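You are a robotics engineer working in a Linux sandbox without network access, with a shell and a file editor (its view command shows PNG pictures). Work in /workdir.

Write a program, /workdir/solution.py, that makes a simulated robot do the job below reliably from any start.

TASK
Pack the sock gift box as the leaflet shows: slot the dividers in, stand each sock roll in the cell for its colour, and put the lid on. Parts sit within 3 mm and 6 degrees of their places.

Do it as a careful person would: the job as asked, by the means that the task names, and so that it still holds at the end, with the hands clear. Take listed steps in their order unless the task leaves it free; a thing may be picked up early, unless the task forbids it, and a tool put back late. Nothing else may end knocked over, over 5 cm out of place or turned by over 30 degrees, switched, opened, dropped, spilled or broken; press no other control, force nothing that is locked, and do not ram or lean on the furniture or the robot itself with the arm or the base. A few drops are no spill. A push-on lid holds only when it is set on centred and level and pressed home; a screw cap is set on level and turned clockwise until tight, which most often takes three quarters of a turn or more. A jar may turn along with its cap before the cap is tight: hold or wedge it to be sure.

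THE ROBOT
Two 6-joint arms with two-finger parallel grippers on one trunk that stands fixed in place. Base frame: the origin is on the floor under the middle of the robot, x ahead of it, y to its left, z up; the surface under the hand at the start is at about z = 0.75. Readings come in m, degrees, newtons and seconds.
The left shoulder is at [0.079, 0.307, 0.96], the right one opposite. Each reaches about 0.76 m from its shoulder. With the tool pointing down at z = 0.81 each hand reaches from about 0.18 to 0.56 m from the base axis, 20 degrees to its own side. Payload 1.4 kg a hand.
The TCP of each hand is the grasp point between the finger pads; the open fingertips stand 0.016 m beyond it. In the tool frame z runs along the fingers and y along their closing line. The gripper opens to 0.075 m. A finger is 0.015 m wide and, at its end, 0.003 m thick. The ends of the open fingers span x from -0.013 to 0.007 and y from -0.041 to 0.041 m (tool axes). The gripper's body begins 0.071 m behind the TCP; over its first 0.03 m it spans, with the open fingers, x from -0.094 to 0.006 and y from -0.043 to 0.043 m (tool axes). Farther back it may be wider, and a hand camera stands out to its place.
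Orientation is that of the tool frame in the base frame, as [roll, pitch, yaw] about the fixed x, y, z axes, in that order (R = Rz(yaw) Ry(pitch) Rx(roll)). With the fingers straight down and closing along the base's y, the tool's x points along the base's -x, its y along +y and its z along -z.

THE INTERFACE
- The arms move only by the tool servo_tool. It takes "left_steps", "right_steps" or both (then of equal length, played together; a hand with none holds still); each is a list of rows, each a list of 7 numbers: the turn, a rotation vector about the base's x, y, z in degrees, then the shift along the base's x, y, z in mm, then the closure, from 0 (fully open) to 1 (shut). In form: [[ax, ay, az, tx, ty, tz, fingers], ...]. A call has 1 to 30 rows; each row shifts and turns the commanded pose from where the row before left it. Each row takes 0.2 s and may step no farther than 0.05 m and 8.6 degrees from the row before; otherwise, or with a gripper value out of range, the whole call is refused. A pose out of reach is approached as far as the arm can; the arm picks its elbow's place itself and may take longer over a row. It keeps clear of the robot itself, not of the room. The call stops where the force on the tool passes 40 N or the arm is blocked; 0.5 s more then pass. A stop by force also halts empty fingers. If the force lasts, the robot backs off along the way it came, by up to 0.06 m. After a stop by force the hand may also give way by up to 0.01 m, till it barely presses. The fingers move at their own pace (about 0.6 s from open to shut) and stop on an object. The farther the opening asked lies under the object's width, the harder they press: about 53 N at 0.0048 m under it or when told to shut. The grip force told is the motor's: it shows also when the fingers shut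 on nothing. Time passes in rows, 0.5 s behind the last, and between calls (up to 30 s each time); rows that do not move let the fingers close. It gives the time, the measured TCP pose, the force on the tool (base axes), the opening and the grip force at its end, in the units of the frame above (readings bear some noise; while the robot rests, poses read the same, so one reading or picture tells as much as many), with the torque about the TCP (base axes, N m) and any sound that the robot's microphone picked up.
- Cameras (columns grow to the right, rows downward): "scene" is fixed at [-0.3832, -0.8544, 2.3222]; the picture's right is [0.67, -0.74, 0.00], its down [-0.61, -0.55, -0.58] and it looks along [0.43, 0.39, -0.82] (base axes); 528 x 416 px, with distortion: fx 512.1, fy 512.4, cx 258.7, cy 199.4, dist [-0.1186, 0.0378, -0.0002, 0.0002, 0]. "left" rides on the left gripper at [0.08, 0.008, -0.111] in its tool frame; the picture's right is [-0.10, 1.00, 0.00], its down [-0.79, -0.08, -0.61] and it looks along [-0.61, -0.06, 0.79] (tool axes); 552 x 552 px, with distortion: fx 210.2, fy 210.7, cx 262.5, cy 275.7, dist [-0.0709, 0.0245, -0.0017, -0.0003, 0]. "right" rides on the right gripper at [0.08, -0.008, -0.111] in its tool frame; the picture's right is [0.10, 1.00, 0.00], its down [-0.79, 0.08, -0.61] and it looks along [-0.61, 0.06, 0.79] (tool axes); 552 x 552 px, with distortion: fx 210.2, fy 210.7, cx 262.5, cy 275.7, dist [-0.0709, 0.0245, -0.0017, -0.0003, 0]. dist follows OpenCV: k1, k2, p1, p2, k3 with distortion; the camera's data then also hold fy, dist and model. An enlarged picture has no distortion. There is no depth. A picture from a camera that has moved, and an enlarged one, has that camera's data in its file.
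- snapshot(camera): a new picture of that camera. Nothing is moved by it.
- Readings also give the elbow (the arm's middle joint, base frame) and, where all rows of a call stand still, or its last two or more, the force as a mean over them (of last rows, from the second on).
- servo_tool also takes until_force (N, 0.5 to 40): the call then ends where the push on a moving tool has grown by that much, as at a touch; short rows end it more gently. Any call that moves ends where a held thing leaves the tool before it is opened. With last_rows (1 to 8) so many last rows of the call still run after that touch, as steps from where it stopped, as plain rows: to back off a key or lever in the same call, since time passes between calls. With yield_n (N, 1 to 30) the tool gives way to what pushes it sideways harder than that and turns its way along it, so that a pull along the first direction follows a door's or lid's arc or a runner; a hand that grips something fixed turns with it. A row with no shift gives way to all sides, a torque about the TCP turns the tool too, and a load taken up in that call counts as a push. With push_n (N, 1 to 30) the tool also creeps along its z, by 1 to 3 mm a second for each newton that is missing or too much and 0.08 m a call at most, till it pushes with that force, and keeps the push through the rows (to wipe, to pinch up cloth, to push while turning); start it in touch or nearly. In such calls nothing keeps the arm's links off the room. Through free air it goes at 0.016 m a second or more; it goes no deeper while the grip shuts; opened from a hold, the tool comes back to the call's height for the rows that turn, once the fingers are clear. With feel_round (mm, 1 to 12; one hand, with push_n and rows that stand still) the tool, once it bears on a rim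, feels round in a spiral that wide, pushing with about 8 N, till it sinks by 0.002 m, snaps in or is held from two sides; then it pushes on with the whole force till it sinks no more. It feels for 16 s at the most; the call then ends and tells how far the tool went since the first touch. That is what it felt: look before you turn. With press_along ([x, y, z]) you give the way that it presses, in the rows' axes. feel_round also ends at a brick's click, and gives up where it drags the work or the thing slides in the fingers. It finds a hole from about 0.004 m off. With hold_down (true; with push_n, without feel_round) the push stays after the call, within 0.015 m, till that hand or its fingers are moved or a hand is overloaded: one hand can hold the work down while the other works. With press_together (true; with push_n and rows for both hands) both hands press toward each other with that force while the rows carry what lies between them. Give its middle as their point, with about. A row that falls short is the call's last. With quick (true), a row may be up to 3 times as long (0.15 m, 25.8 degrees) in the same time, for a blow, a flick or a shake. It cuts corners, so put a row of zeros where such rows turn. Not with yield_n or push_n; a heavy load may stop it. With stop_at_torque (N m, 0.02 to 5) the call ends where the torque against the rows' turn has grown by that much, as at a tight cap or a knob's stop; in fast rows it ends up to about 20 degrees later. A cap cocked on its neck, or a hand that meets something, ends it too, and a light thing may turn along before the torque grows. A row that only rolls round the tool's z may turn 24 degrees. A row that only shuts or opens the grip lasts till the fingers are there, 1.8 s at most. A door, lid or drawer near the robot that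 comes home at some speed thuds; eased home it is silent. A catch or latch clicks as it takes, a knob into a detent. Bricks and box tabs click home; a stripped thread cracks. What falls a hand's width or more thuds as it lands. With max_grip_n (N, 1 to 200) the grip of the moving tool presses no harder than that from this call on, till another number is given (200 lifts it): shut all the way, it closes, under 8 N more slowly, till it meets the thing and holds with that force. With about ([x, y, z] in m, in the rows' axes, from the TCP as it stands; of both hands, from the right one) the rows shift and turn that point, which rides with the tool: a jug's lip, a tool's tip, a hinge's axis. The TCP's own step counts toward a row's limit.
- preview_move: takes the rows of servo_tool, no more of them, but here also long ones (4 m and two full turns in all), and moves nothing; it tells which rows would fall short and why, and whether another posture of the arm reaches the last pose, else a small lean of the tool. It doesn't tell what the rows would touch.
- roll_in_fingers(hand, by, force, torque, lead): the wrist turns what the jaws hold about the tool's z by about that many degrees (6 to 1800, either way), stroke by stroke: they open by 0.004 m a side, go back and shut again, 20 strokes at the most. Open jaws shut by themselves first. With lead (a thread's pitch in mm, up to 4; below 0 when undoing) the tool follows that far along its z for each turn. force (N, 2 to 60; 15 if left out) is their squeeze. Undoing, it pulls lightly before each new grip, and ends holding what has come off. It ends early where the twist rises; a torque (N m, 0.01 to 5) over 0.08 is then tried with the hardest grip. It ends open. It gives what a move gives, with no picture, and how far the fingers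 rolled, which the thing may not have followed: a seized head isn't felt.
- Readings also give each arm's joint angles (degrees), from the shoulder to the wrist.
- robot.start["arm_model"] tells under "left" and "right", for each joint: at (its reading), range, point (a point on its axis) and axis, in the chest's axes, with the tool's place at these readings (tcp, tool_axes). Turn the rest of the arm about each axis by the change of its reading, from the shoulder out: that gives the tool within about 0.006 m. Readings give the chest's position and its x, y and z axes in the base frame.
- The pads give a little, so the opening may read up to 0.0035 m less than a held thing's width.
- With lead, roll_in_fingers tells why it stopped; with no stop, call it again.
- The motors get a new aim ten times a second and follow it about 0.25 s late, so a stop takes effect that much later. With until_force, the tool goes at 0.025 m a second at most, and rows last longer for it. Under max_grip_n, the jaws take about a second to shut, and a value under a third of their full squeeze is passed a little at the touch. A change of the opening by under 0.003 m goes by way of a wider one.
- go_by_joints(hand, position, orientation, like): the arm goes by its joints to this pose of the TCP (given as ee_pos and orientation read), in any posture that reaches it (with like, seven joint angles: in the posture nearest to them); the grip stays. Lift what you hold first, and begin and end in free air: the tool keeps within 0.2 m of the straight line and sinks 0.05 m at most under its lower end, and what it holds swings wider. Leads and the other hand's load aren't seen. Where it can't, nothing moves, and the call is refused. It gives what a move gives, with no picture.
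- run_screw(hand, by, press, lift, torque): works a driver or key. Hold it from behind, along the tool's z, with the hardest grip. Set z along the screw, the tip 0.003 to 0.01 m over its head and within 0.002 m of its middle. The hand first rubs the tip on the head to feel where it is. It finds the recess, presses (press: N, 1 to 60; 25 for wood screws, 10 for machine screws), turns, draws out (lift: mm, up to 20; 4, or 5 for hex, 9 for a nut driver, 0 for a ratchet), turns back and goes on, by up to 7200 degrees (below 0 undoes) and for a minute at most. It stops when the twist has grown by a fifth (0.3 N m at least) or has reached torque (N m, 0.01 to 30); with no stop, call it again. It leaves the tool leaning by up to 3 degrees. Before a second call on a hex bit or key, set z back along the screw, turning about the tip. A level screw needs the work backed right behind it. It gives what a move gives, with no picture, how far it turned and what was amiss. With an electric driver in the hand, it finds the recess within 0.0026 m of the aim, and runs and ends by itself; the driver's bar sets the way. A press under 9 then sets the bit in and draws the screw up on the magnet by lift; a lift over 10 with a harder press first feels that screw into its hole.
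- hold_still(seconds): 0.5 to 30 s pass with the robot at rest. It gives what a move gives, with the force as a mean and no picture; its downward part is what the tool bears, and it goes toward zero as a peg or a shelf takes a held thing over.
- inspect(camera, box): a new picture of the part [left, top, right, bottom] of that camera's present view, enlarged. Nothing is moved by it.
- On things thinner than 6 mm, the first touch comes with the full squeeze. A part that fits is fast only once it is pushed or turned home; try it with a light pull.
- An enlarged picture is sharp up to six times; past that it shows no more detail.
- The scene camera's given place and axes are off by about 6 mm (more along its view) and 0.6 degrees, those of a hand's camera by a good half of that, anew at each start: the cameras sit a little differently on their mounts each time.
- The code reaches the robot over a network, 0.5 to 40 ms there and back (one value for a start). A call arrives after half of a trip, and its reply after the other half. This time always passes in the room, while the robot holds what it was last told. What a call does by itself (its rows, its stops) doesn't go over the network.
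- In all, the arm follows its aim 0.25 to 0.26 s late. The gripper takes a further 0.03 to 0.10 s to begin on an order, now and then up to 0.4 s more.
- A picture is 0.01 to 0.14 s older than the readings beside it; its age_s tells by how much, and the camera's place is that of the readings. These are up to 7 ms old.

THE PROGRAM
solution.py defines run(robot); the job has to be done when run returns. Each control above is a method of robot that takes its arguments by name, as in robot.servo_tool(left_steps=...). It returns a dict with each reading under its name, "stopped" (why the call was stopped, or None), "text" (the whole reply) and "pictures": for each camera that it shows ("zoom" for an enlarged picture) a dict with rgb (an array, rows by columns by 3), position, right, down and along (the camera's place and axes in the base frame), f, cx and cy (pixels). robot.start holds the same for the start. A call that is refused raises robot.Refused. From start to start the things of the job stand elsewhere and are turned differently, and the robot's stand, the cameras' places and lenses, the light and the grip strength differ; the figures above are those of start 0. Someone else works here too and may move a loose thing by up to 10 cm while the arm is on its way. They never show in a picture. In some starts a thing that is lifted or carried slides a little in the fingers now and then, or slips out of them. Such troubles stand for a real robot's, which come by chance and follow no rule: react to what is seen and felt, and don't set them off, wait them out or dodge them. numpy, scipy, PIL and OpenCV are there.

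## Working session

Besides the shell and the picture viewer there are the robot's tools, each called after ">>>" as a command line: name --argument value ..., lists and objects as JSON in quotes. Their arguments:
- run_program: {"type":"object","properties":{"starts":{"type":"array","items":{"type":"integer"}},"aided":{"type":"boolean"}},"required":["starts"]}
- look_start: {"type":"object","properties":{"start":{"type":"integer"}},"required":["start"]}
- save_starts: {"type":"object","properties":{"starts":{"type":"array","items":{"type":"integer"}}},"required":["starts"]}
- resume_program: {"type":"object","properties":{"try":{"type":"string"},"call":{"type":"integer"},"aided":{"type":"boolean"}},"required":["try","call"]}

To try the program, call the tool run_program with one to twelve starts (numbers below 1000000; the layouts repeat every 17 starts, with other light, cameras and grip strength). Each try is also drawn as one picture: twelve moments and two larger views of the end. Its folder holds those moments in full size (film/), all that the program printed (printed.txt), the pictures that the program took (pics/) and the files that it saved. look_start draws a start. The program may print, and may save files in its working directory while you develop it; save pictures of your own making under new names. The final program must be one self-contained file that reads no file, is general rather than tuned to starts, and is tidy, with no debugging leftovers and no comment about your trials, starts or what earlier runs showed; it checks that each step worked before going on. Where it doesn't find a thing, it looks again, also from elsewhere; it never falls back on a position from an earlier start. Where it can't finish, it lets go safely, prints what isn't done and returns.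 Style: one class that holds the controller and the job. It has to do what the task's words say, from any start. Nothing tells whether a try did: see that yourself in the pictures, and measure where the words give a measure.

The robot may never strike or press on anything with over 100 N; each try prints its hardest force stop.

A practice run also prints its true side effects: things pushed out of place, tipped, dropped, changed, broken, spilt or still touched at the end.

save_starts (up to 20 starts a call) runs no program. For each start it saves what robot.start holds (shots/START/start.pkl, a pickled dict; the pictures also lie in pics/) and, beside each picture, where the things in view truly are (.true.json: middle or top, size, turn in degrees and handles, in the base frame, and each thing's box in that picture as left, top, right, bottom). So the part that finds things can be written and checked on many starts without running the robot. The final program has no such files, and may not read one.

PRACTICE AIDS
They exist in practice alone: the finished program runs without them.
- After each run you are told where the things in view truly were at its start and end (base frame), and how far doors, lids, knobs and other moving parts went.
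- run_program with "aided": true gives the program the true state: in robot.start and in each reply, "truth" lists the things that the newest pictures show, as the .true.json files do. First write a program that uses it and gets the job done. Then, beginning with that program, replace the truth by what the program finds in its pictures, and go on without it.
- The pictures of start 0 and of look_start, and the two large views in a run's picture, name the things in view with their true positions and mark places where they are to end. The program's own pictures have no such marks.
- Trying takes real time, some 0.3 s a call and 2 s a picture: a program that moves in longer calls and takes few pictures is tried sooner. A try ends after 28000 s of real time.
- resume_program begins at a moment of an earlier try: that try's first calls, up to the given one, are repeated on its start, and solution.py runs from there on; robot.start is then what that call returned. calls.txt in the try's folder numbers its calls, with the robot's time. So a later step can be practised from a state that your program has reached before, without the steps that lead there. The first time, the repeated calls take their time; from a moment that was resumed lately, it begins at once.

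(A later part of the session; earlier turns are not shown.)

```bash
cd /workdir/dev/src; cat 6_rolls.py 7_lid.py 9_run.py
```

```text
    # ------------------------------------------------------------- the rolls

    def pose_of(self, place):
        """Where a roll or a place for one is now; those in the box move with it."""
        return self.box @ place.cell.place if place.cell else place.pose

    def enter_rolls(self, seen):
        """Bring the list of rolls up to date with what a view shows."""
        for sight in seen:
            known = [roll for roll in self.rolls if length(self.pose_of(roll)[:2, 3] - sight.pose[:2, 3]) < 28]
            cells = [cell for cell in self.cells if length(offset(self.box @ cell.place, sight.pose)[:2]) < 20]
            if known:
                known[0].pose = sight.pose
            else:
                self.rolls.append(Record(**vars(sight), cell=cells[0] if cells else None,
                                         done=False, correction=np.zeros(2), misses=0))

    def missing_colours(self):
        return [name for name in COLOURS if sum(roll.colour == name for roll in self.rolls) < 2]

    def find_rolls(self, about):
        """Survey the table until two upright rolls of each colour are known."""
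        for arm, count in ((self.left, 48), (self.right, 24)):
            for k, view in enumerate(islice(self.surveys(arm, about, closely=True), count)):
                self.enter_rolls(spot_rolls(view, np.r_[view.pose[:2, 3], TABLE + 2], 450))
                if k % 4 == 3 and not self.missing_colours():
                    self.note("rolls", *[(roll.colour, roll.pose[:2, 3].round()) for roll in self.rolls if not roll.done])
                    return
        raise RuntimeError("no upright roll was found of: " + ", ".join(self.missing_colours()))

    def clearance(self, arm, tool, place, roll):
        """How far the fingers and the camera stay from other things when the tool has a roll at a place."""
        outline = [(7, z) for z in range(16, -33, -4)] + [(z - 19, z) for z in range(16, -13, -4)] + [(2, 16)]
        half = ROLL_RADIUS + (3.5 if place.cell else 6)
        fingers = [(x, s * (half + np.interp(z, (-32, -12, 16), (16, 8, 3))), z) for x, z in outline for s in (-1, 1)]
        points = carry(tool, [np.multiply(CAMERA, (1, 1 if arm is self.left else -1, 1)), *fingers])
        gaps = [carry(inverse(self.pose_of(place)), points)[:, 2], (np.abs(points) - PLATFORM).max(axis=1) - 10]
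        for pose, top in ((self.box, RIM - 5 * bool(place.cell)), (self.lid, LID_HEIGHT)):
            gaps.append((np.abs(carry(inverse(pose), points)) - (*BOX_OUTER, top)).max(axis=1))
        posts = [(self.pose_of(other), ROLL_RADIUS, ROLL_HEIGHT) for other in self.rolls if other is not roll]
        for pose, radius, top in [(self.lid, BOW_RADIUS, BOW_TOP), *posts]:
            beside = points - carry(pose, (0, 0, top))
            gaps.append(np.maximum(length(beside[:, :2]) - radius, beside[:, 2]))
        camera, *fingers = np.min(gaps, axis=0)
        return min(camera - 18, *fingers)

    def rate_grip(self, arm, place, roll, tilt, heading):
        """How comfortably an arm gets at a roll at a place. The flattest grips may fall a little short."""
        pose, grip = facing(self.pose_of(place), heading), top_grip(tilt, ROLL_GRIP)
        short = pose @ frame((np.interp(tilt, (62, 67), (0, -16)), 0, 0)) @ grip
        slack = self.slack(arm, short, raised(short, 45)) - 2
        return slack if slack < -3 else min(slack, self.clearance(arm, pose @ grip, place, roll) - 1, 4)

    def rate_grips(self, arm, place, roll):
        """For each tilt, the best rating of a grip on a roll at a place, and its heading."""
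        ratings = np.full((len(TILTS), 2), -np.inf)
        for (k, tilt), turn in product(enumerate(TILTS), (0, 10, -10, 22, -22, 35, -35, 50, -50, 70, -70)):
            heading = bearing(arm.side, self.pose_of(place)[:, 3]) + turn
            ease = self.rate_grip(arm, place, roll, tilt, heading) if ratings[k, 0] < 3.3 else 0
            if ease > 0 and ease - abs(turn) / 100 > ratings[k, 0]:
                ratings[k] = ease - abs(turn) / 100, heading
        return ratings

    def next_move(self):
        """The next carry of a roll: to its cell, or to where the next one can take it there.

        The cells farthest from the left arm come first, while the box is still open to view.
        """
        taken = [roll.cell for roll in self.rolls]
        empty = [Record(cell=cell) for cell in self.cells if all(cell is not other for other in taken)]
        spots = [Record(cell=None, pose=pose) for pose in self.free_spots
                 if all(length(offset(pose, self.pose_of(roll))[:2]) > 50 for roll in self.rolls)
                 and all((np.abs(offset(thing, pose)[:2]) - BOX_OUTER).max() > 28 for thing in (self.box, self.lid))]
        waiting = [roll for roll in self.rolls if not roll.done]
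        places = waiting + empty + spots
        rate = cache(lambda side, p, r: self.rate_grips(self.arms[side], places[p], waiting[r] if p == r else None))

        def best_move(r, start, end):
            moves = []
            for side, arm in self.arms.items():
                take, put = (rate(side, p, r if p == r else -1) for p in (start, end))
                merit = np.minimum(take[:, 0], put[:, 0]) - 0.04 * np.abs(TILTS - 22) - waiting[r].misses
                k = merit.argmax()
                moves.append(Record(merit=merit[k] - 0.3 * (arm is self.right), arm=arm, roll=waiting[r],
                                    place=places[end], tilt=TILTS[k], take=take[k, 1], put=put[k, 1]))
            return max(moves, key=lambda move: move.merit)

        def relay(r, via, end):
            move = best_move(r, r, via)
            move.merit = min(move.merit, best_move(r, via, end).merit) - 0.3 * (places[via].cell is None)
            return move

        free = range(len(waiting), len(places))
        ends = sorted((p for p, place in enumerate(places) if place.cell),
                      key=lambda p: -length(self.pose_of(places[p])[:2, 3] - arm_base("left")[:2]))
        for least, end in product((2, 0, -np.inf), ends):
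            suited = [r for r, roll in enumerate(waiting) if roll.colour == places[end].cell.colour]
            if end in free:
                choices = ((best_move(r, r, end) for r in suited),
                           (relay(r, via, end) for r, via in product(suited, free) if via != end))
            elif end in suited:
                choices = ([best_move(end, end, end)],)
            else:
                choices = ([best_move(end, end, via) for via in free if least < 0],)
            for moves in choices:
                move = max(moves, key=lambda move: move.merit, default=None)
                if move and move.merit > least:
                    return move
        raise RuntimeError("the remaining rolls are out of the hands' reach")

    def sight_roll(self, arm, roll):
        """Look for a roll where it should be. Its pose as this arm has to aim for it, or None."""
        at = self.pose_of(roll)[:3, 3]
        for span in (45, 125):
            seen = spot_rolls(self.look(arm, at + block((span, span), 15, ROLL_HEIGHT), 0), at, span)
            self.enter_rolls(seen)
            if seen and length(seen[0].pose[:2, 3] - at[:2]) < 28 and seen[0].colour == roll.colour:
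                return seen[0].pose
        self.rolls = [other for other in self.rolls if other is not roll]
        return None

    def take_roll(self, move):
        """Line the jaws up over a roll, grip its top and lift it. Its pose in the hand, or None."""
        arm, roll = move.arm, move.roll
        grip, pose = top_grip(move.tilt, ROLL_GRIP), self.pose_of(roll)
        hover = max(38, ROLL_HEIGHT + 34 - (grip @ arm.mount)[2, 3])
        self.make_way(arm)
        arm.width = 2 * ROLL_RADIUS + (8 if roll.cell else 12)
        self.travel(arm, drawn_in(arm.side, raised(facing(pose, move.take) @ grip, hover + 12), 12))
        for attempt in range(6):
            before, pose = pose, self.sight_roll(arm, roll)
            if pose is None or not roll.cell and self.rate_grip(arm, roll, roll, move.tilt, move.take) < -2.5:
                return None
            self.note("hover", difference(facing(before, 0), facing(pose, 0)))
            goal = facing(pose, move.take) @ grip
            if attempt and length(pose[:3, 3] - before[:3, 3]) < 3:
                break
            self.settle(arm, drawn_in(arm.side, raised(goal, hover), 7), 1.5)
        if not self.settle(arm, drawn_in(arm.side, goal, 2.5)):
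            return None
        along, _, up, _, pitch, _ = offset(inverse(grip), inverse(self.tool(arm)) @ facing(pose, move.take))
        if not self.grasp(arm, (35, 45), 30):
            return None
        if not roll.cell and lean_of(pose) < 2.2:
            self.free_spots.append(upright(pose[:3, 3]))
        self.rolls = [other for other in self.rolls if other is not roll]
        return self.held_roll(arm, inverse(grip) @ frame((along, 0, up), (0, pitch, 0)))

    def held_roll(self, arm, held):
        """The roll's pose in the hand, measured by its band; None if the hand is empty."""
        arm.load = None
        if self.opening(arm) < 30:
            return None
        guess = self.tool(arm) @ held
        view = self.look(arm, carry(guess, roll_solid(0, 8)), 0)
        image = 2 * tone(view)
        found = max((fit(view, image, band_edges, guess, (3, 0.6, 4, 0.6, 5, 0.01), (20, 12, 8, 5, 3),
                         start=guess @ frame((0, 0, slid))) for slid in (0, -4, -8)), key=lambda f: f.count)
        self.note("held", offset(guess, found.pose), found.support, self.opening(arm))
        held = inverse(self.tool(arm)) @ found.pose if found.support > 0.6 else held
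        arm.load = carry(held, roll_solid(-2, 2))
        return held

    def put_roll(self, move, held):
        """Stand the held roll at its place and let go. False if it was lost on the way."""
        arm, cell = move.arm, move.place.cell

        def lined_up(miss):
            return length(miss[:2]) < 1.8 and length(miss[3:5]) < 1.5 and miss[2] > -5

        for _ in range(5):
            if cell:
                place = frame((*move.roll.correction, 0)) @ facing(cell.place, move.put - heading_of(self.box))
                base = self.reach_box(arm, raised(place, 68) @ inverse(held), CARRY)
            else:
                place, base = facing(move.place.pose, move.put), np.eye(4)
                self.travel(arm, raised(place, 60) @ inverse(held))
            held = self.held_roll(arm, held)
            if held is None:
                return False
            too_deep = max(RIM - FLOOR - 1 - carry(inverse(held), (7, 0, FINGERTIP))[2], 0) if cell else 0
            aim = raised(place, too_deep) @ inverse(held)
            base = self.guide(arm, base, raised(aim, 48), lined_up, 12.0) if cell else base
            if base is not None:
                self.settle(arm, raised(base @ aim, 12), 3.0)
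                closer = self.track_box(arm, base) if cell else None
                goal = (base if closer is None else closer) @ aim
                self.settle(arm, raised(goal, 1), 0.55, step=8.0)
                self.note("stood", difference(self.tool(arm), goal))
                if self.tool(arm)[2, 3] - goal[2, 3] < 6:
                    self.let_go(arm, 2 * ROLL_RADIUS + 7, 45 + 1.5 * max(0, move.tilt - 40))
                    return True
            self.lift(arm, 40)
        raise RuntimeError(f"a {move.roll.colour} roll would not go down into its place")

    def judge_roll(self, arm, roll, box, pose, within):
        """Mark a roll as done if it stands upright in the middle of a cell of its colour."""
        miss = offset(box @ raised(roll.cell.place, ROLL_HEIGHT / 2),
                      facing(pose, heading_of(box)) @ frame((0, 0, ROLL_HEIGHT / 2)))
        ray = offset(box @ raised(roll.cell.place, ROLL_HEIGHT), self.tool(arm) @ arm.mount)
        miss[:2] -= 0.4 * miss[2] * ray[:2] / ray[2]  # a wrong height comes in part from a wrong distance
        self.note("judged", roll.colour, miss)
        stands = length(miss[:2]) < within and miss[2] < 3 and length(miss[3:5]) < 4
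        roll.done = stands and roll.colour == roll.cell.colour
        if roll.colour == roll.cell.colour and not stands:
            roll.correction = (roll.correction - 0.5 * miss[:2]).clip(-2, 2)

    def carry_roll(self, move):
        arm, roll, cell = move.arm, move.roll, move.place.cell
        self.note("move", arm.side, roll.colour, self.pose_of(roll)[:2, 3], "to", cell and cell.colour,
                  self.pose_of(move.place)[:2, 3], "tilt", move.tilt, move.take, move.put, move.merit)
        held = self.take_roll(move)
        if held is None:
            roll.misses += 0.5
        elif self.put_roll(move, held):
            roll.cell, roll.pose = cell, self.pose_of(move.place)
            self.rolls.append(roll)
            box = self.sight_box(arm) if cell else None
            box = self.view_box(arm) if cell and box is None else box
            pose = self.sight_roll(arm, roll)
            if cell and pose is not None:
                self.judge_roll(arm, roll, box, pose, 2.3)

    def check_rolls(self):
        """Measure all rolls in the box from above. Whether each is in its place."""
        box = self.view_box(self.right, 150)
        for roll in list(self.rolls):
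            pose = self.sight_roll(self.right, roll)
            if pose is not None and roll.cell:
                self.judge_roll(self.right, roll, box, pose, 2.4)
        return self.rolls_done() == len(self.cells)

    def rolls_done(self):
        return sum(roll.done for roll in self.rolls)

    def fill_cells(self):
        about = self.box[:2, 3] + (0, 400)
        for _ in range(60):
            if self.rolls_done() == len(self.cells) and self.check_rolls():
                return
            if self.missing_colours():
                self.find_rolls(about)
            move = self.next_move()
            about = self.pose_of(move.roll)[:2, 3]
            self.carry_roll(move)
        raise RuntimeError("the rolls don't stay in their places")

    # --------------------------------------------------------------- the lid

    def find_lid(self):
        about = self.box[:2, 3] + (200, 0) if self.lid is None else self.lid[:2, 3]
        for view in self.surveys(self.right, about):
            found = spot_lid(view, upright((*about, TABLE)), (15, 15, 4, 1.5, 1.5, 4), 300, range(-88, 89, 4))
            if found is not None:
                self.lid = upright((*found[:2, 3], TABLE), heading_of(found))
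                return
        raise RuntimeError("the lid wasn't found")

    def plan_lid(self, arm):
        """The grip on the bow, and the way round on the box, that suit the arm best."""
        plans = []
        for tilt, turn, put in product(range(10, 57, 3), range(-40, 41, 10), (0, 180)):
            heading = bearing(arm.side, self.lid[:, 3]) + turn - heading_of(self.lid)
            grip = upright((0, 0, 0), heading) @ top_grip(tilt, LID_HEIGHT + 4)
            place = upright((0, 0, SHOULDER), put)
            ends = (self.lid @ grip, self.box @ place @ grip)
            slack = self.slack(arm, *ends, *(raised(end, 65) for end in ends))
            plans.append(Record(merit=min(slack, 7) - 0.1 * abs(tilt - 22) - abs(turn) / 50, grip=grip, place=place))
        return max(plans, key=lambda plan: plan.merit)

    def take_lid(self, arm, plan):
        """Line the jaws up over the bow, grip it and lift the lid. Its pose in the hand, or None."""
        arm.width = JAW
        planned = self.lid
        self.travel(arm, raised(self.lid @ plan.grip, 65))
        for attempt in range(6):
            view = self.look(arm, carry(self.lid, block(np.add(BOX_OUTER, 25), 0, LID_HEIGHT)))
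            pose = spot_lid(view, self.lid, (8, 8, 3, 1.5, 1.5, 3), 110, range(-32, 33, 4))
            if pose is None:
                self.find_lid()
                return None
            self.note("hover", offset(self.lid, pose))
            still, self.lid = length(offset(self.lid, pose)[:2]) < 3, pose
            if length(offset(planned, pose)) > 20:
                return None
            if attempt and still:
                break
            self.settle(arm, raised(pose @ plan.grip, 45), 1.5)
        if not self.settle(arm, self.lid @ plan.grip):
            return None
        held = inverse(self.tool(arm)) @ self.lid
        if not self.grasp(arm, (10, 56), 200):
            return None
        arm.load = carry(held, block(BOX_OUTER, 0, LID_HEIGHT))
        view = self.look(arm, carry(self.tool(arm), arm.load))
        pose = spot_lid(view, self.tool(arm) @ held, (4, 4, 3, 3, 3, 5), 12, range(-44, 45, 4))
        self.note("held", None if pose is None else offset(self.tool(arm) @ held, pose), self.opening(arm))
        return held if pose is None else inverse(self.tool(arm)) @ pose

    def stand_by(self):
        """Put the left hand beside the box, where its camera sees under the lid. The box as it sees it."""
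        arm = self.left
        arm.width = 0
        for _ in range(3):
            x, y = self.box[:2, 3] + (-60, 185)
            self.travel(arm, self.lookout(arm, max(x, 270), y, 200, 12, -15), 200)
            expected, box = self.box, self.sight_box(arm)
            if box is not None and length(offset(expected, box)[:2]) < 20:
                return box
        raise RuntimeError("the box can't be seen")

    def watch_lid(self, scene, guess):
        """The lid's pose in the box's frame as the left camera sees it, or None."""
        lid = scene.box @ guess
        solid = block(np.add(BOX_OUTER, 1), -1, LID_HEIGHT + 1)
        view = self.look(self.left, np.vstack([carry(scene.box, solid), carry(lid, solid)]), 12)
        view = masked(view, [carry(self.tool(self.right), part) for part in self.hand_solids(self.right)])
        lid = spot_lid(view, lid, (8, 8, 6, 4, 4, 3), 30, range(-8, 9, 2))
        if lid is None:
            return None
        if offset(scene.box, lid)[2] > RIM:
            under = partial(fit, masked(view, [carry(lid, solid)]), white_on_blue(view), box_outline, scene.box,
                            (3, 3, 0.05, 0.05, 0.05, 1))
            box = under((3, 2))
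            box = box if box.support > 0.8 else max(box, under((9, 6, 4, 3, 2)), key=weight_of)
            self.note("under", offset(scene.box, box.pose), box.support, box.count)
            if box.support < 0.5:
                return None
            scene.box = box.pose
        self.note("lid", offset(scene.box, lid))
        return inverse(scene.box) @ lid

    def put_lid(self, arm, scene, held, place):
        """Bring the held lid over the box, slide it down the rim and press it home. False if it was lost."""
        clear = RIM - SHOULDER

        def track(_arm, box):
            lid = self.watch_lid(scene, inverse(box) @ self.tool(arm) @ held)
            return None if lid is None else self.tool(arm) @ held @ inverse(lid)

        def lined_up(miss):
            return length(miss[:2]) < 0.8 and abs(miss[5]) < 0.4 and length(miss[3:5]) < 0.7 and miss[2] > -3

        for probe in PROBES:
            self.travel(arm, raised(self.box @ place, clear + 30) @ inverse(held))
            if self.opening(arm) < 10:
                return False
            box = track(arm, self.box)
            if box is not None:
                held = inverse(self.tool(arm)) @ moved(self.tool(arm) @ held,
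                                                       difference(box, self.box) * (0, 0, 0, 1, 1, 1))
                box = track(arm, self.box)
            aim = place @ frame((*probe, 0)) @ inverse(held)
            box = None if box is None else self.guide(arm, box, raised(aim, clear + 8), lined_up, 8.0, track)
            if box is None:
                self.travel(arm, raised(arm.taken_at, 80))
                scene.box = self.stand_by()
            elif self.slide_home(arm, box @ aim):
                self.press(arm, 8)
                return True
        raise RuntimeError("the lid would not go on")

    def seat_lid(self, arm, scene, place):
        """See that the lid is down all round, and press a corner home that isn't."""
        corners = block(np.subtract(BOX_OUTER, 10), LID_HEIGHT, LID_HEIGHT)
        for _ in range(4):
            lid = self.watch_lid(scene, place)
            if lid is None:
                break
            highest = max(carry(lid, corners), key=lambda corner: corner[2])
            if highest[2] < SHOULDER + LID_HEIGHT + 3:
                return
            self.push_down(arm, upright(highest * (0.6, 0.6, 1)), 8)
        raise RuntimeError("the lid doesn't sit home")

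    def close_box(self):
        arm = self.right
        self.park(arm)
        for _ in range(6):
            scene = Record(box=self.stand_by())
            plan = self.plan_lid(arm)
            self.note("plan", plan.merit, 180 - lean_of(plan.grip))
            held = self.take_lid(arm, plan)
            if held is not None and self.put_lid(arm, scene, held, plan.place):
                self.let_go(arm, JAW, 50)
                self.seat_lid(arm, scene, plan.place)
                return
            arm.load = None
        raise RuntimeError("the lid could not be taken")

    # --------------------------------------------------------------- the job

    def note(self, *words):
        pass

    def pack(self):
        self.find_box()
        self.calibrate(self.right)
        self.calibrate(self.left)
        self.make_way(self.right)
        for line in grid_lines(2)[::-1]:
            self.slot_divider(LONG, 1, line)
        for line in grid_lines(3)[[1, 2, 0]]:
            self.slot_divider(SHORT, 0, line)
        self.find_lid()
        self.fill_cells()
        self.close_box()

    def withdraw(self, arm):
        """Set down what a hand still holds where it was taken, and move the hand clear."""
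        try:
            if arm.load is not None:
                self.travel(arm, raised(arm.taken_at, 60))
                self.lower(arm, arm.taken_at)
                self.let_go(arm, min(self.opening(arm) + 14, JAW), 50)
            self.park(arm)
        except (RuntimeError, self.robot.Refused) as trouble:
            print(f"The {arm.side} hand could not be withdrawn: {trouble}.")

    def run(self):
        try:
            self.pack()
            print("The gift box is packed and closed.")
        except (RuntimeError, self.robot.Refused) as trouble:
            print(f"Stopped: {trouble}. Not done: {5 - len(self.dividers_in)} dividers, "
                  f"{len(self.cells) - self.rolls_done()} rolls and the lid.")
        for arm in (self.left, self.right):
            self.withdraw(arm)


def run(robot):
    GiftBoxPacker(robot).run()
```

```bash
cd /workdir/dev; cat lg; cat tools.py; cat sc.py; cat puts.py; ls ../runs | tail -20; df -h /workdir | tail -1; du -sh ../runs
```

```text
#!/usr/bin/env python3
# lg RUN [from to] [-v]: compact log (notes only; -v: moves and truth too)
import sys,re,glob
a=[x for x in sys.argv[1:] if x[0]!='-']; v='-v' in sys.argv; t='-t' in sys.argv
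D=(glob.glob(f'/workdir/runs/{a[0]}') or glob.glob(f'/workdir/runs/{a[0]}*'))[0]; lo,hi=(int(a[1]),int(a[2])) if len(a)>1 else (0,1e9); n=0
for l in open(D+'/log.txt'):
    m=re.match(r'\s*#(\d+)',l)
    if m: n=int(m[1])
    if not lo<=n<=hi or ' look ' in l: continue
    if l[0]==' ' and m and not(v or 'STOP' in l or 'TEXT' in l or (t and 'TRUE' in l)): continue
    if re.match(r'#\d+ (box|track|guide) ',l) and not(v or '-g' in sys.argv): continue
    l=re.sub(r' doubt.*','',l)
    print(re.sub(r'\s+',' ',l).replace('[ ','[').replace(' ]',']').replace(', ',',')[:230])
import pickle,glob,os,sys,cv2,numpy as np
from core import *
np.set_printoptions(precision=2,suppress=True,linewidth=200)
def rundir(r): return glob.glob(f'/workdir/runs/{r}')[0] if glob.glob(f'/workdir/runs/{r}') else glob.glob(f'/workdir/runs/{r}*')[0]
def view(r,n):
    D=rundir(r); d=pickle.load(open(f'{D}/v{n:04d}.pkl','rb'))
    ids=sorted(int(os.path.basename(f)[1:5]) for f in glob.glob(D+'/v*.pkl')); zs=sorted(glob.glob(D+'/pics/*_zoom.png'),key=lambda f:int(os.path.basename(f).split('_')[0])); zs=[z for z in zs if '/000_' not in z]
    im=cv2.imread(zs[ids.index(n)])[...,::-1]
    d['raw']=im; d['rgb']=cv2.GaussianBlur(im.astype(np.float32),(0,0),.6); d['usable']=np.unpackbits(d['usable'])[:im.shape[0]*im.shape[1]].reshape(d['shape']); d.pop('id')
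    return Record(**d)
def packer(v):
    p=GiftBoxPacker.__new__(GiftBoxPacker); vars(p).update(getattr(v,'self')); return p
def views(r,by=None):
    for f in sorted(glob.glob(rundir(r)+'/v*.pkl')):
        if by is None or pickle.load(open(f,'rb'))['by'] in by: yield int(f[-8:-4])
def dots(im,px,c=(255,0,0)):
    for u in px: cv2.circle(im,tuple(np.clip(np.rint(u*16),-1e6,1e6).astype(int)),14,c,-1,cv2.LINE_AA,4)
def sheet(L,cols=3,sc=1,out='/workdir/dev/a.png'):
    h=max(a.shape[0] for a in L); w=max(a.shape[1] for a in L); P=[]
    for a in L:
        b=np.zeros((h,w,3),np.uint8); b[:a.shape[0],:a.shape[1]]=a if a.ndim==3 else a[...,None]; P.append(cv2.resize(b,None,fx=sc,fy=sc,interpolation=cv2.INTER_AREA))
    cols=min(cols,len(P))
    while len(P)%cols: P.append(np.zeros_like(P[0]))
    cv2.imwrite(out,np.vstack([np.hstack(P[i:i+cols]) for i in range(0,len(P),cols)])[...,::-1])
if __name__=='__main__':  # tools.py run cols scale n n n : views with their best fits
    r=sys.argv[1]; L=[]
    for n in map(int,sys.argv[4:]):
        v=view(r,n); im=v.raw.copy(); F=[]
        if os.path.exists(f'{rundir(r)}/v{n:04d}.fits'):
            with open(f'{rundir(r)}/v{n:04d}.fits','rb') as f:
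                while f.peek(1): F.append(pickle.load(f))
        cv2.drawContours(im,cv2.findContours(v.usable,cv2.RETR_LIST,cv2.CHAIN_APPROX_SIMPLE)[0],-1,(0,120,255),1); txt=f'{n} {v.by}'
        for k,name in enumerate(sorted({f[0] for f in F}-{'box_outline'})):
            G=sorted([f for f in F if f[0]==name],key=lambda f:-f[2]*f[3])
            for g in (G[:1] if name[:3] in('box','fin','lid') else G): dots(im,g[1],[(255,0,0),(255,0,255),(0,255,255)][k%3])
            txt+=f' {name[:3]} {G[0][2]:.2f}/{G[0][3]}'
        cv2.putText(im,txt,(4,20),0,.65,(0,0,0),4); cv2.putText(im,txt,(4,20),0,.65,(255,255,0),1); L.append(im)
    sheet(L,int(sys.argv[2]),float(sys.argv[3]))
import sys,glob,re,numpy as np
# final true offsets (aided logs) and step counts
for D in sorted(glob.glob(f'/workdir/runs/{sys.argv[1]}*'),key=lambda d:int(d.split('start')[-1].split('_')[0])):
    L=open(D+'/log.txt').read(); c=lambda k:len(re.findall(k,L))
    s=f"{D.split('/')[-1]} takeDiv {c('>> take_divider')} caught {c(' caught ')} push {c('>> push_down')} carry {c('>> carry_roll')} put {c('>> put_roll')} find {c('>> find_rolls')}/{c('>> find_box')} lid {c('>> take_lid')} stops {c('STOP')} text {c('TEXT')} {(re.findall('END.*',L) or [''])[0]}"
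    import pickle; V=sorted(glob.glob(D+'/v*.pkl')); T=None
    for f in V[::-1][:150]:
        t=pickle.load(open(f,'rb'))['truth']
        if t and (T is None or len(t)>len(T)) and any(x['name']=='gift box' for x in t): T=t
        if T and len(T)==16: break
    print(s)
    if T:
        b=[x for x in T if x['name']=='gift box'][0]; c0=np.array(b['centre'][:2])*1000; a=np.radians(b['yaw']+90); R=np.array([[np.cos(a),np.sin(a)],[-np.sin(a),np.cos(a)]]); o=[]
        for x in T:
            q=R@(np.array(x['centre'][:2])*1000-c0)
            if 'roll' in x['name'] and abs(q[0])<80 and abs(q[1])<105: q-=np.round((q-(0,25.5))/51)*51+(0,25.5); o.append(f"{x['name'][:4]}({q[0]:.1f},{q[1]:.1f})")
        print('    yaw',b['yaw'],*o)
from tools import *
from evalbox import *
def vec(s): return np.array(s.split(),float)
def puts(r):
    D=rundir(r); L=open(D+'/log.txt').read(); out=[]; seen_check=False
    for blk in L.split('>> carry_roll')[1:]:
        first=not seen_check; seen_check|='>> check_rolls' in blk; blk=re.split('>> check_rolls|>> find_rolls',blk)[0]
        m=re.search(r'#(\d+) move (\w+) (\w+) \[(.*?)\] to (\w+) \[(.*?)\] tilt (\d+) (\S+) (\S+)',blk); st=re.findall(r'#(\d+) stood \[(.*?)\]',blk); j=re.search(r'#(\d+) judged \w+ \[(.*?)\]',blk)
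        o=Record(r=r[-2:],n=int(m[1]),side=m[2],col=m[3],to=m[5],tilt=int(m[7]),put=float(m[9]),first=first,ok=bool(st),j=j and vec(j[2]),t=None,t0=None,nst=len(st))
        if j:
            d=Record(**pickle.load(open(f'{D}/v{int(j[1]):04d}.pkl','rb'))); p=packer(d); roll=p.rolls[-1]; o.corr=roll.correction
            cell=min(p.cells,key=lambda c:length((p.box@c.place)[:2,3]-vec(m[6]))); c=carry(cell.place,(0,0,26)); t=truth_rel(d.truth,'roll',c); o.t=None if t is None else t-c; o.st=vec(st[-1][1]); o.stn=int(st[-1][0]); o.cell=c[:2]
        out.append(o)
    return out
if __name__=='__main__':
    O=[o for D in sorted(glob.glob(f'/workdir/runs/{sys.argv[1]}*')) for o in puts(os.path.basename(D))]; pickle.dump(O,open('/tmp/puts.pkl','wb'))
    U=lambda o:upright((0,0,0),-o.put)[:2,:2]
    G=[o for o in O if o.t is not None]
    for side in ('left','right'):
      for lo,hi in ((0,18),(18,25),(25,35),(35,45),(45,55),(55,70)):
        F=[o for o in G if o.side==side and lo<o.tilt<=hi]
        if F: e=np.array([U(o)@(o.t[:2]-o.corr) for o in F]); j=np.array([U(o)@(o.j[:2]-o.t[:2]) for o in F]); print(side,lo,len(F),'put err',e.mean(0),e.std(0),'judge err',j.mean(0),j.std(0),'rej',sum(length(o.j[:2])>2.3 for o in F),'lean rej',sum(length(o.j[3:5])>4 for o in F))
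    if len(sys.argv)>2:
      for o in O:
        if o.first and (o.j is None or length(o.j[:2])>2.3 or length(o.j[3:5])>4 or o.col!=o.to): print(o.r,o.n,o.side[0],o.col,o.to[:4],o.tilt,round(o.put),*(['ok' if o.ok else 'MISS'] if o.j is None else [o.cell.round(),'j',o.j[:3].round(1),'t',None if o.t is None else o.t[:2].round(1),'st',o.st[:3]]))
013_start25
013_start27
013_start30
013_start32
013_start33
014_start30
015_start30
016_start19
017_start34
017_start35
017_start36
017_start37
017_start39
017_start40
017_start42
017_start43
017_start45
017_start46
017_start47
017_start48
/dev/vda        252G  9.8G   72G  12% /
8.1G	../runs
```

```bash
cd /workdir/dev; grep -n ">>\|caught\|home\|eased\|seated" ../runs/017_start36/log.txt | cut -c1-140 | head -70
```

```text
1:#0 >> find_box
7:#3 >> calibrate right
9:#4 >> calibrate_mount right
21:#12 >> calibrate left
24:#14 >> calibrate_mount left
37:#23 >> slot_divider 209.0 1 25.5
42:#25 >> take_divider right .
65:#41 >> insert_divider right 209.0 . .
110:#62 home 1.44
115:#65 >> seat_divider right 209.0 .
116:#65 >> check_divider right 209.0 .
121:#68 seated [ 0.8 -0.  -0.4 -0.  -0.1 -0.1] 0.87 73
122:#68 >> slot_divider 209.0 1 -25.5
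124:#68 >> take_divider right .
146:#85 >> insert_divider right 209.0 . .
190:#104 caught 39.99
216:#117 eased 34.1 2.45
217:#117 home 2.45
221:#120 >> seat_divider right 209.0 .
222:#120 >> check_divider right 209.0 .
227:#123 seated [-0.4 -0.1  0.6  0.   0.1  0. ] 0.68 57
228:#123 >> slot_divider 158.0 0 0.0
230:#123 >> take_divider right .
249:#137 >> insert_divider right 158.0 . .
279:#150 caught 35.27
324:#171 caught 19.87
333:#175 eased 12.66 11.78
```

```bash
cd /workdir/dev; ./lg 017_start36 123 200 -v | cut -c1-170
```

```text
#123 seated [-0.4 -0.1 0.6 0. 0.1 0.] 0.68 57 
#123 >> slot_divider 158.0 0 0.0 
#123 plan 16.14 10.0 -89.91 -0.0 
#123 >> take_divider right . 
 #124 t158.8 r n28 d [46. -281.9 -19.1] at [422.6 -407.3 823.8] F [-1.1,0.9,-0.7] op 30.4 g 0.0 
#125 hover (158.0 [-0.3 1.2 0. 0. 0. -0.4] 1.48) 
 #126 t160.1 r n3 d [0.6 -0.8 -12.] at [423.1 -408.6 811.4] F [2.1,-0.4,-0.2] op 30.4 g 0.1 
#127 hover (158.0 [-0.1 0.3 0. 0. 0. -0.] 1.38) 
 #128 t161.3 r n3 d [0.5 0.3 -12.] at [424.2 -409. 801.] F [0.0,-0.8,0.3] op 30.4 g 0.0 
 #129 t162.4 r n3 d [-0.4 0.6 -12.] at [423.7 -408.1 788.7] F [-0.1,-1.3,0.5] op 30.4 g 0.0 
 #130 t163.3 r n2 d [-0.1 -0.2 -4.3] at [422.9 -407.7 783.8] F [1.2,-0.6,-0.3] op 30.4 g 0.0 
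 #131 t164.2 r n2 d [0.5 -0.5 0.6] at [423.1 -408.3 782.1] F [0.7,-0.4,-0.4] op 30.4 g 0.0 
 #132 t165.1 r n2 d [0.4 0. 2.3] at [423. -408.1 782.2] F [0.5,-0.3,-0.9] op 30.4 g 0.1 
 #133 t166.1 r n2 d [0.5 -0.1 2.2] at [423.5 -408.4 784.2] F [1.6,-0.6,-0.8] op 30.4 g 0.0 
 #134 t167.0 r n1 d [0. 0. 0.] at [423.5 -408.4 785.3] F [-0.1,0.8,-1.9] op 6.4 g 0.1 
 #135 t168.5 r n5 d [0. 0. 0.] at [423.9 -408.2 785.6] F [1.0,-0.6,0.2] op 2.4 g 51.3 
 #136 t169.8 r n4 d [0. 0. 22.5] at [422.3 -407.8 805.5] F [0.1,-0.8,-0.6] op 2.4 g 50.6 
 #136 TRUE short [418,-415,792] y-90 t0 
#137 held [0. -0.2 -0. 0. -0. -0.1] 1.0 0.43 
#137 >> insert_divider right 158.0 . . 
 #138 t174.4 r n20 d [59.5 306.6 28.5] at [482.8 -103.4 839.5] F [-0.8,-0.4,0.1] op 2.0 g 51.4 
 #138 TRUE short [490,-101,821] y0 t1 
#139 box [-0.7 0.8 0.4 0.2 0.3 -0.2] 0.99 189 [0.1 0.1 0.1 0.1 0.1 0.] 
#140 held [3. -0. -2.6 0. -3.4 0.] 0.83 0.45 
#140 guide [-0.3 1.1 -9.7 0.5 3.5 0.1] 
 #141 t175.5 r n2 d [-0.3 0.9 -8.] at [482.2 -100.5 831.8] F [3.4,0.9,-0.4] op 2.0 g 51.0 
 #141 TRUE short [488,-98,813] y1 t3 
#142 box [0.5 -0.6 0.3 0. -0. -0.2] 0.99 181 [0.1 0.1 0.1 0.1 0.1 0.] 
#142 guide [0.7 -2.3 -1.2 0. 1. -0.6] 
 #143 t176.6 r n2 d [0.6 -1.9 -1.2] at [482.9 -102.7 829.5] F [-3.7,-0.8,-0.1] op 2.0 g 51.1 
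 #143 TRUE short [489,-99,811] y0 t3 
#144 box [-0.2 -0.7 -0.7 0. 0.1 -0.] 0.99 182 [0.1 0.1 0.1 0.1 0.1 0.] 
#144 guide [-0.1 -0.8 0.5 -0.1 0.6 -0.3] 
 #145 t177.6 r n2 d [-0.1 -0.6 -0.] at [483.8 -103.6 829.6] F [-1.6,-0.4,-0.6] op 2.0 g 50.7 
 #145 TRUE short [489,-100,811] y0 t4 
#146 box [0.4 0.1 0.2 0. -0.1 -0.1] 0.98 159 [0.1 0.1 0.1 0.1 0.1 0.1] 
#146 guide [-0.8 0.3 0.7 0.2 -0.2 -0.] 
 #147 t178.7 r n2 d [-0.7 0.4 -3.5] at [484. -103.3 828.] F [3.6,2.5,0.1] op 2.0 g 51.2 
 #147 TRUE short [489,-100,809] y0 t4 
 #148 t179.6 r n2 d [-0.9 0.1 -3.5] at [482.7 -103.6 824.1] F [-0.3,-0.7,0.4] op 2.0 g 51.3 
 #148 TRUE short [488,-100,805] y0 t4 
 #149 t180.5 r n2 d [0.2 0.4 -3.5] at [483.1 -103.8 823.2] F [-1.9,0.0,2.5] op 2.0 g 51.4 
 #149 TRUE short [489,-100,805] y0 t4 
 #150 t181.4 r n2 d [-0.2 0.5 -3.5] at [482.7 -103.1 823.5] F [2.7,0.9,3.7] op 2.0 g 51.0 
#150 caught 35.27 
 #151 t185.4 r n17 d [0. 0. 0.] at [482.3 -102.7 823.3] F [0.9,0.5,3.0] op 2.0 g 51.3 
 #152 t189.3 r n17 d [0. 0. 0.] at [482.2 -102.6 822.9] F [-1.1,-1.4,4.0] op 2.0 g 50.9 
 #152 TRUE long [516,-101,772] y90 t0; short [488,-100,804] y0 t4 
#153 held [0. -0. -0.5 0. 0.7 0.] 0.94 0.46 
 #154 t190.8 r n5 d [0.6 -0.1 15.4] at [483.3 -102.4 829.5] F [-1.8,0.2,-0.2] op 2.0 g 50.8 
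 #154 TRUE short [489,-100,810] y0 t4 
 #155 t194.8 r n17 d [0. 0. 0.] at [481.9 -103.2 827.] F [0.6,0.8,0.0] op 2.0 g 51.0 
 #155 TRUE long [515,-101,772] y90 t0; short [488,-101,808] y0 t4 
 #156 t195.9 r n3 d [0. 0. 18.7] at [481.5 -103.4 842.7] F [-0.1,-0.2,-0.2] op 2.0 g 51.5 
 #156 TRUE short [487,-101,823] y0 t5 
 #157 t198.0 r n8 d [-0.4 0.8 -7.] at [482.8 -102.4 841.8] F [0.4,0.3,0.1] op 2.0 g 51.1 
 #157 TRUE short [489,-101,823] y0 t4 
#158 box [-0.5 0.6 0.3 0.1 0.1 -0.1] 0.98 164 [0.1 0.1 0.1 0.1 0.1 0.1] 
#159 held [-0.2 -0. -0.8 0. 0.9 0.] 0.94 0.45 
#159 guide [-0.5 0.6 -11.5 0. 0.1 0.] 
 #160 t199.1 r n2 d [-0.4 0.5 -8.] at [482.5 -101.9 836.7] F [1.0,0.4,0.4] op 2.0 g 51.2 
 #160 TRUE short [489,-100,818] y0 t4 
#161 box [-0.2 0.1 -0. 0. 0.1 -0.] 0.96 158 [0.1 0.1 0.1 0.1 0.1 0.] 
#161 guide [-0.4 0.2 -6.4 -0.1 0.3 0.] 
 #162 t200.2 r n2 d [-0.3 0.2 -6.4] at [483. -101.7 830.9] F [0.4,0.8,-0.1] op 2.0 g 50.8 
 #162 TRUE short [489,-100,812] y0 t4 
#163 box [-0.1 -0.1 -0.1 0.1 0. 0.] 0.98 158 [0.1 0.1 0.1 0.1 0.1 0.1] 
#163 guide [-1. -0.1 -0.8 -0.1 0.4 0.] 
 #164 t201.2 r n2 d [-0.9 -0. -3.5] at [481.8 -101.9 827.2] F [-0.2,-0.1,-0.7] op 2.0 g 51.0 
 #164 TRUE short [488,-100,808] y0 t4 
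 #165 t202.2 r n2 d [0.1 0.1 -3.5] at [482.6 -101.5 824.2] F [0.0,-0.9,0.6] op 2.0 g 50.8 
 #165 TRUE long [515,-100,772] y90 t0 
 #166 t203.1 r n2 d [-0.6 -0.2 -3.5] at [482.9 -101.8 822.3] F [-1.4,-1.2,1.5] op 2.0 g 50.8 
 #166 TRUE short [489,-100,804] y0 t4 
 #167 t204.0 r n2 d [-0.8 0. -3.5] at [483.1 -101.4 822.] F [3.1,-0.2,2.4] op 2.0 g 51.0 
 #167 TRUE short [490,-100,803] y0 t4 
 #168 t204.9 r n2 d [-1. -0.3 -3.5] at [481.3 -101.8 812.6] F [-3.8,-2.6,-0.3] op 2.0 g 51.1 
 #168 TRUE gift box [488,-100,771] y-90 t0; long [463,-100,772] y90 t0; long [513,-100,772] y90 t0; short [488,-100,794] y0 t5 
 #169 t205.8 r n2 d [0.4 0. -3.5] at [481.6 -102. 809.2] F [1.5,1.2,1.5] op 2.0 g 50.7 
 #169 TRUE long [462,-100,772] y90 t0; short [488,-100,790] y0 t5 
 #170 t206.7 r n2 d [0.2 0.2 -3.5] at [481.6 -101.9 808.3] F [1.3,-0.4,2.0] op 2.0 g 51.1 
 #170 TRUE short [488,-100,790] y0 t4 
 #171 t207.7 r n2 d [0.2 0.1 -3.5] at [481.7 -101.9 808.1] F [-1.9,-1.0,2.8] op 2.0 g 51.0 
 #171 TRUE short [488,-100,789] y0 t4 
#171 caught 19.87 
 #172 t211.6 r n17 d [0. 0. 0.] at [483. -101.6 805.2] F [4.7,2.1,1.6] op 2.0 g 50.8 
 #172 TRUE gift box [489,-100,771] y-90 t0; long [514,-100,772] y90 t0; short [489,-99,786] y0 t4 
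 #173 t215.5 r n17 d [0. 0. 0.] at [483.9 -100.8 800.8] F [1.3,0.1,0.0] op 2.0 g 51.1 
 #173 TRUE long [464,-99,772] y90 t0; short [490,-99,782] y0 t4 
 #174 t216.4 r n2 d [-1.7 -0.8 -3.5] at [483.9 -101.8 800.3] F [1.2,1.0,1.6] op 2.0 g 51.2 
 #174 TRUE short [490,-99,782] y0 t3 
 #175 t217.3 r n2 d [-1.7 -0. -3.5] at [483.9 -101.9 799.9] F [1.3,-0.1,1.3] op 2.0 g 50.5 
 #175 TRUE short [490,-99,781] y0 t3 
#175 eased 12.66 11.78 
#176 held [-0.2 -0. -0.5 0. 0.7 0.] 1.0 0.45 
 #177 t219.7 r n9 d [5.9 1. 37.6] at [478.6 -103.1 818.3] F [0.1,-0.8,-2.3] op 2.0 g 50.8 
 #177 TRUE gift box [484,-101,788] y-90 t2; long [458,-101,790] y90 t2; long [509,-101,788] y90 t2; short [484,-101,798] y0 t5 
 #178 t223.6 r n17 d [0. 0. 0.] at [480. -101.8 823.3] F [1.1,0.4,-1.2] op 2.0 g 51.2 
 #178 TRUE gift box [485,-100,784] y-90 t1; long [459,-100,786] y90 t1; long [510,-100,788] y90 t0; short [486,-100,804] y0 t5 
 #179 t224.8 r n3 d [0. 0. 15.1] at [478.5 -102.5 833.4] F [-0.4,-0.8,-1.9] op 2.0 g 50.8 
 #179 TRUE gift box [484,-101,794] y-90 t1; long [458,-101,795] y90 t1; long [509,-101,797] y90 t1; short [484,-101,813] y0 t5 
 #180 t226.9 r n8 d [0.5 -0.4 -3.2] at [479.8 -102.4 835.1] F [0.3,0.9,-1.4] op 2.0 g 51.1 
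 #180 TRUE gift box [485,-100,796] y-90 t1; long [459,-100,797] y90 t1; long [510,-100,799] y90 t0; short [485,-100,815] y0 t5 
#181 box [-2.5 -2.6 -16.5 2.4 2. 0.6] 0.46 86 [0.1 0.2 0.2 0.3 0.2 0.1] 
#182 box [-2.7 25.6 -3.4 1.4 0.5 0.4] 0.54 87 [0.2 0.2 0.2 0.4 0.2 0.1] 
 #183 t230.9 r n11 d [-2.5 -4.7 50.4] at [479.2 -108.5 883.5] F [0.5,0.2,-1.6] op 2.0 g 50.8 
 #183 TRUE gift box [486,-103,844] y-66 t1; long [462,-114,845] y114 t1; long [509,-93,848] y114 t1; short [486,-103,864] y24 t4 
#184 box [-2.6 -0.5 -3.9 0.9 2. 1.6] 0.12 20 [0.3 0.2 0.3 0.4 0.4 0.1] 
#185 box [-1.9 10.2 13.6 0.5 -1.1 24.5] 0.47 82 [0.2 0.2 0.2 0.3 0.2 0.1] 
 #186 t234.5 r n8 d [9.2 4.2 24.1] at [486.5 -104.7 905.9] F [-0.9,0.3,-1.8] op 2.0 g 51.1 
 #186 TRUE gift box [495,-98,867] y-65 t5; long [472,-109,866] y115 t5; long [518,-88,873] y115 t5; short [494,-99,887] y25 t0 
#187 box [-13.2 -13.3 -3.5 0.9 -2. 1.5] 0.14 25 [0.3 0.1 0.3 0.4 0.3 0.1] 
#188 box [107.2 -50.8 -11.2 0.7 -4.2 24.1] 0.53 91 [0.5 0.4 0.7 0.4 0.2 0.2] 
 #189 t238.1 r n9 d [0.1 0. 24.2] at [487.1 -104.1 930.] F [1.2,0.4,-1.4] op 2.0 g 50.8 
 #189 TRUE gift box [498,-96,893] y-65 t9; long [475,-107,890] y115 t9; long [520,-86,901] y115 t9; short [496,-98,913] y25 t4 
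#190 box [-12.5 -6.6 0.8 -0.7 0.2 -1.6] 0.11 19 [0.3 0.3 0.5 0.4 0.4 0.1] 
 #191 TRUE short [496,-97,913] y25 t4 
#191 box [80.6 -75.5 -3.6 -3.2 -1.1 23.8] 0.47 80 [0.6 0.8 0.9 0.6 0.4 0.2] 
 #192 t244.1 r n20 d [-65.7 -305.7 -98.5] at [423.4 -407.7 846.3] F [0.8,-0.8,3.1] op 2.0 g 50.7 
 #192 TRUE gift box [421,-414,807] y-180 t5; long [420,-388,808] y0 t5; long [421,-440,810] y0 t4; short [420,-414,830] y-90 t1; short [461,-415,772] y-90 t5 
 #193 t245.0 r n2 d [0.1 -0.5 -3.5] at [424.7 -407.7 845.8] F [0.5,0.3,4.0] op 2.0 g 50.7 
 #193 TRUE gift box [422,-415,807] y-180 t6; long [422,-389,808] y0 t6; long [422,-440,809] y0 t5; short [421,-414,829] y-90 t1; short [462,-415,772] y-90 t8 
 #194 t245.7 r n1 d [1.2 1.1 5.] at [425. -407.4 846.2] F [0.1,-1.0,2.5] op 2.0 g 50.9 
 #194 TRUE gift box [423,-415,807] y-180 t5; long [422,-389,808] y0 t5; long [423,-440,809] y0 t5; short [462,-415,772] y-90 t7 
 #195 t246.9 r n1 d [0. 0. 0.] at [424.2 -407.4 845.4] F [0.0,0.5,0.4] op 16.0 g 0.4 
 #195 TRUE gift box [425,-414,799] y180 t20; long [424,-388,800] y0 t20; long [424,-440,800] y0 t20; short [419,-414,817] y-90 t17 
 #196 t248.8 r n7 d [0. 0. 53.6] at [423.8 -407.2 892.4] F [0.3,-0.1,-1.4] op 16.0 g 0.0 
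 #196 TRUE gift box [424,-414,799] y180 t20; long [423,-388,800] y0 t20; short [424,-414,800] y-90 t20; short [461,-415,772] y-90 t6 
 #197 t252.8 r n17 d [-184.5 -92. 51.8] at [243.1 -500.4 947.8] F [0.3,-0.4,0.5] op 16.0 g 0.1 
END 197 calls 252.8 s; real 482 
```

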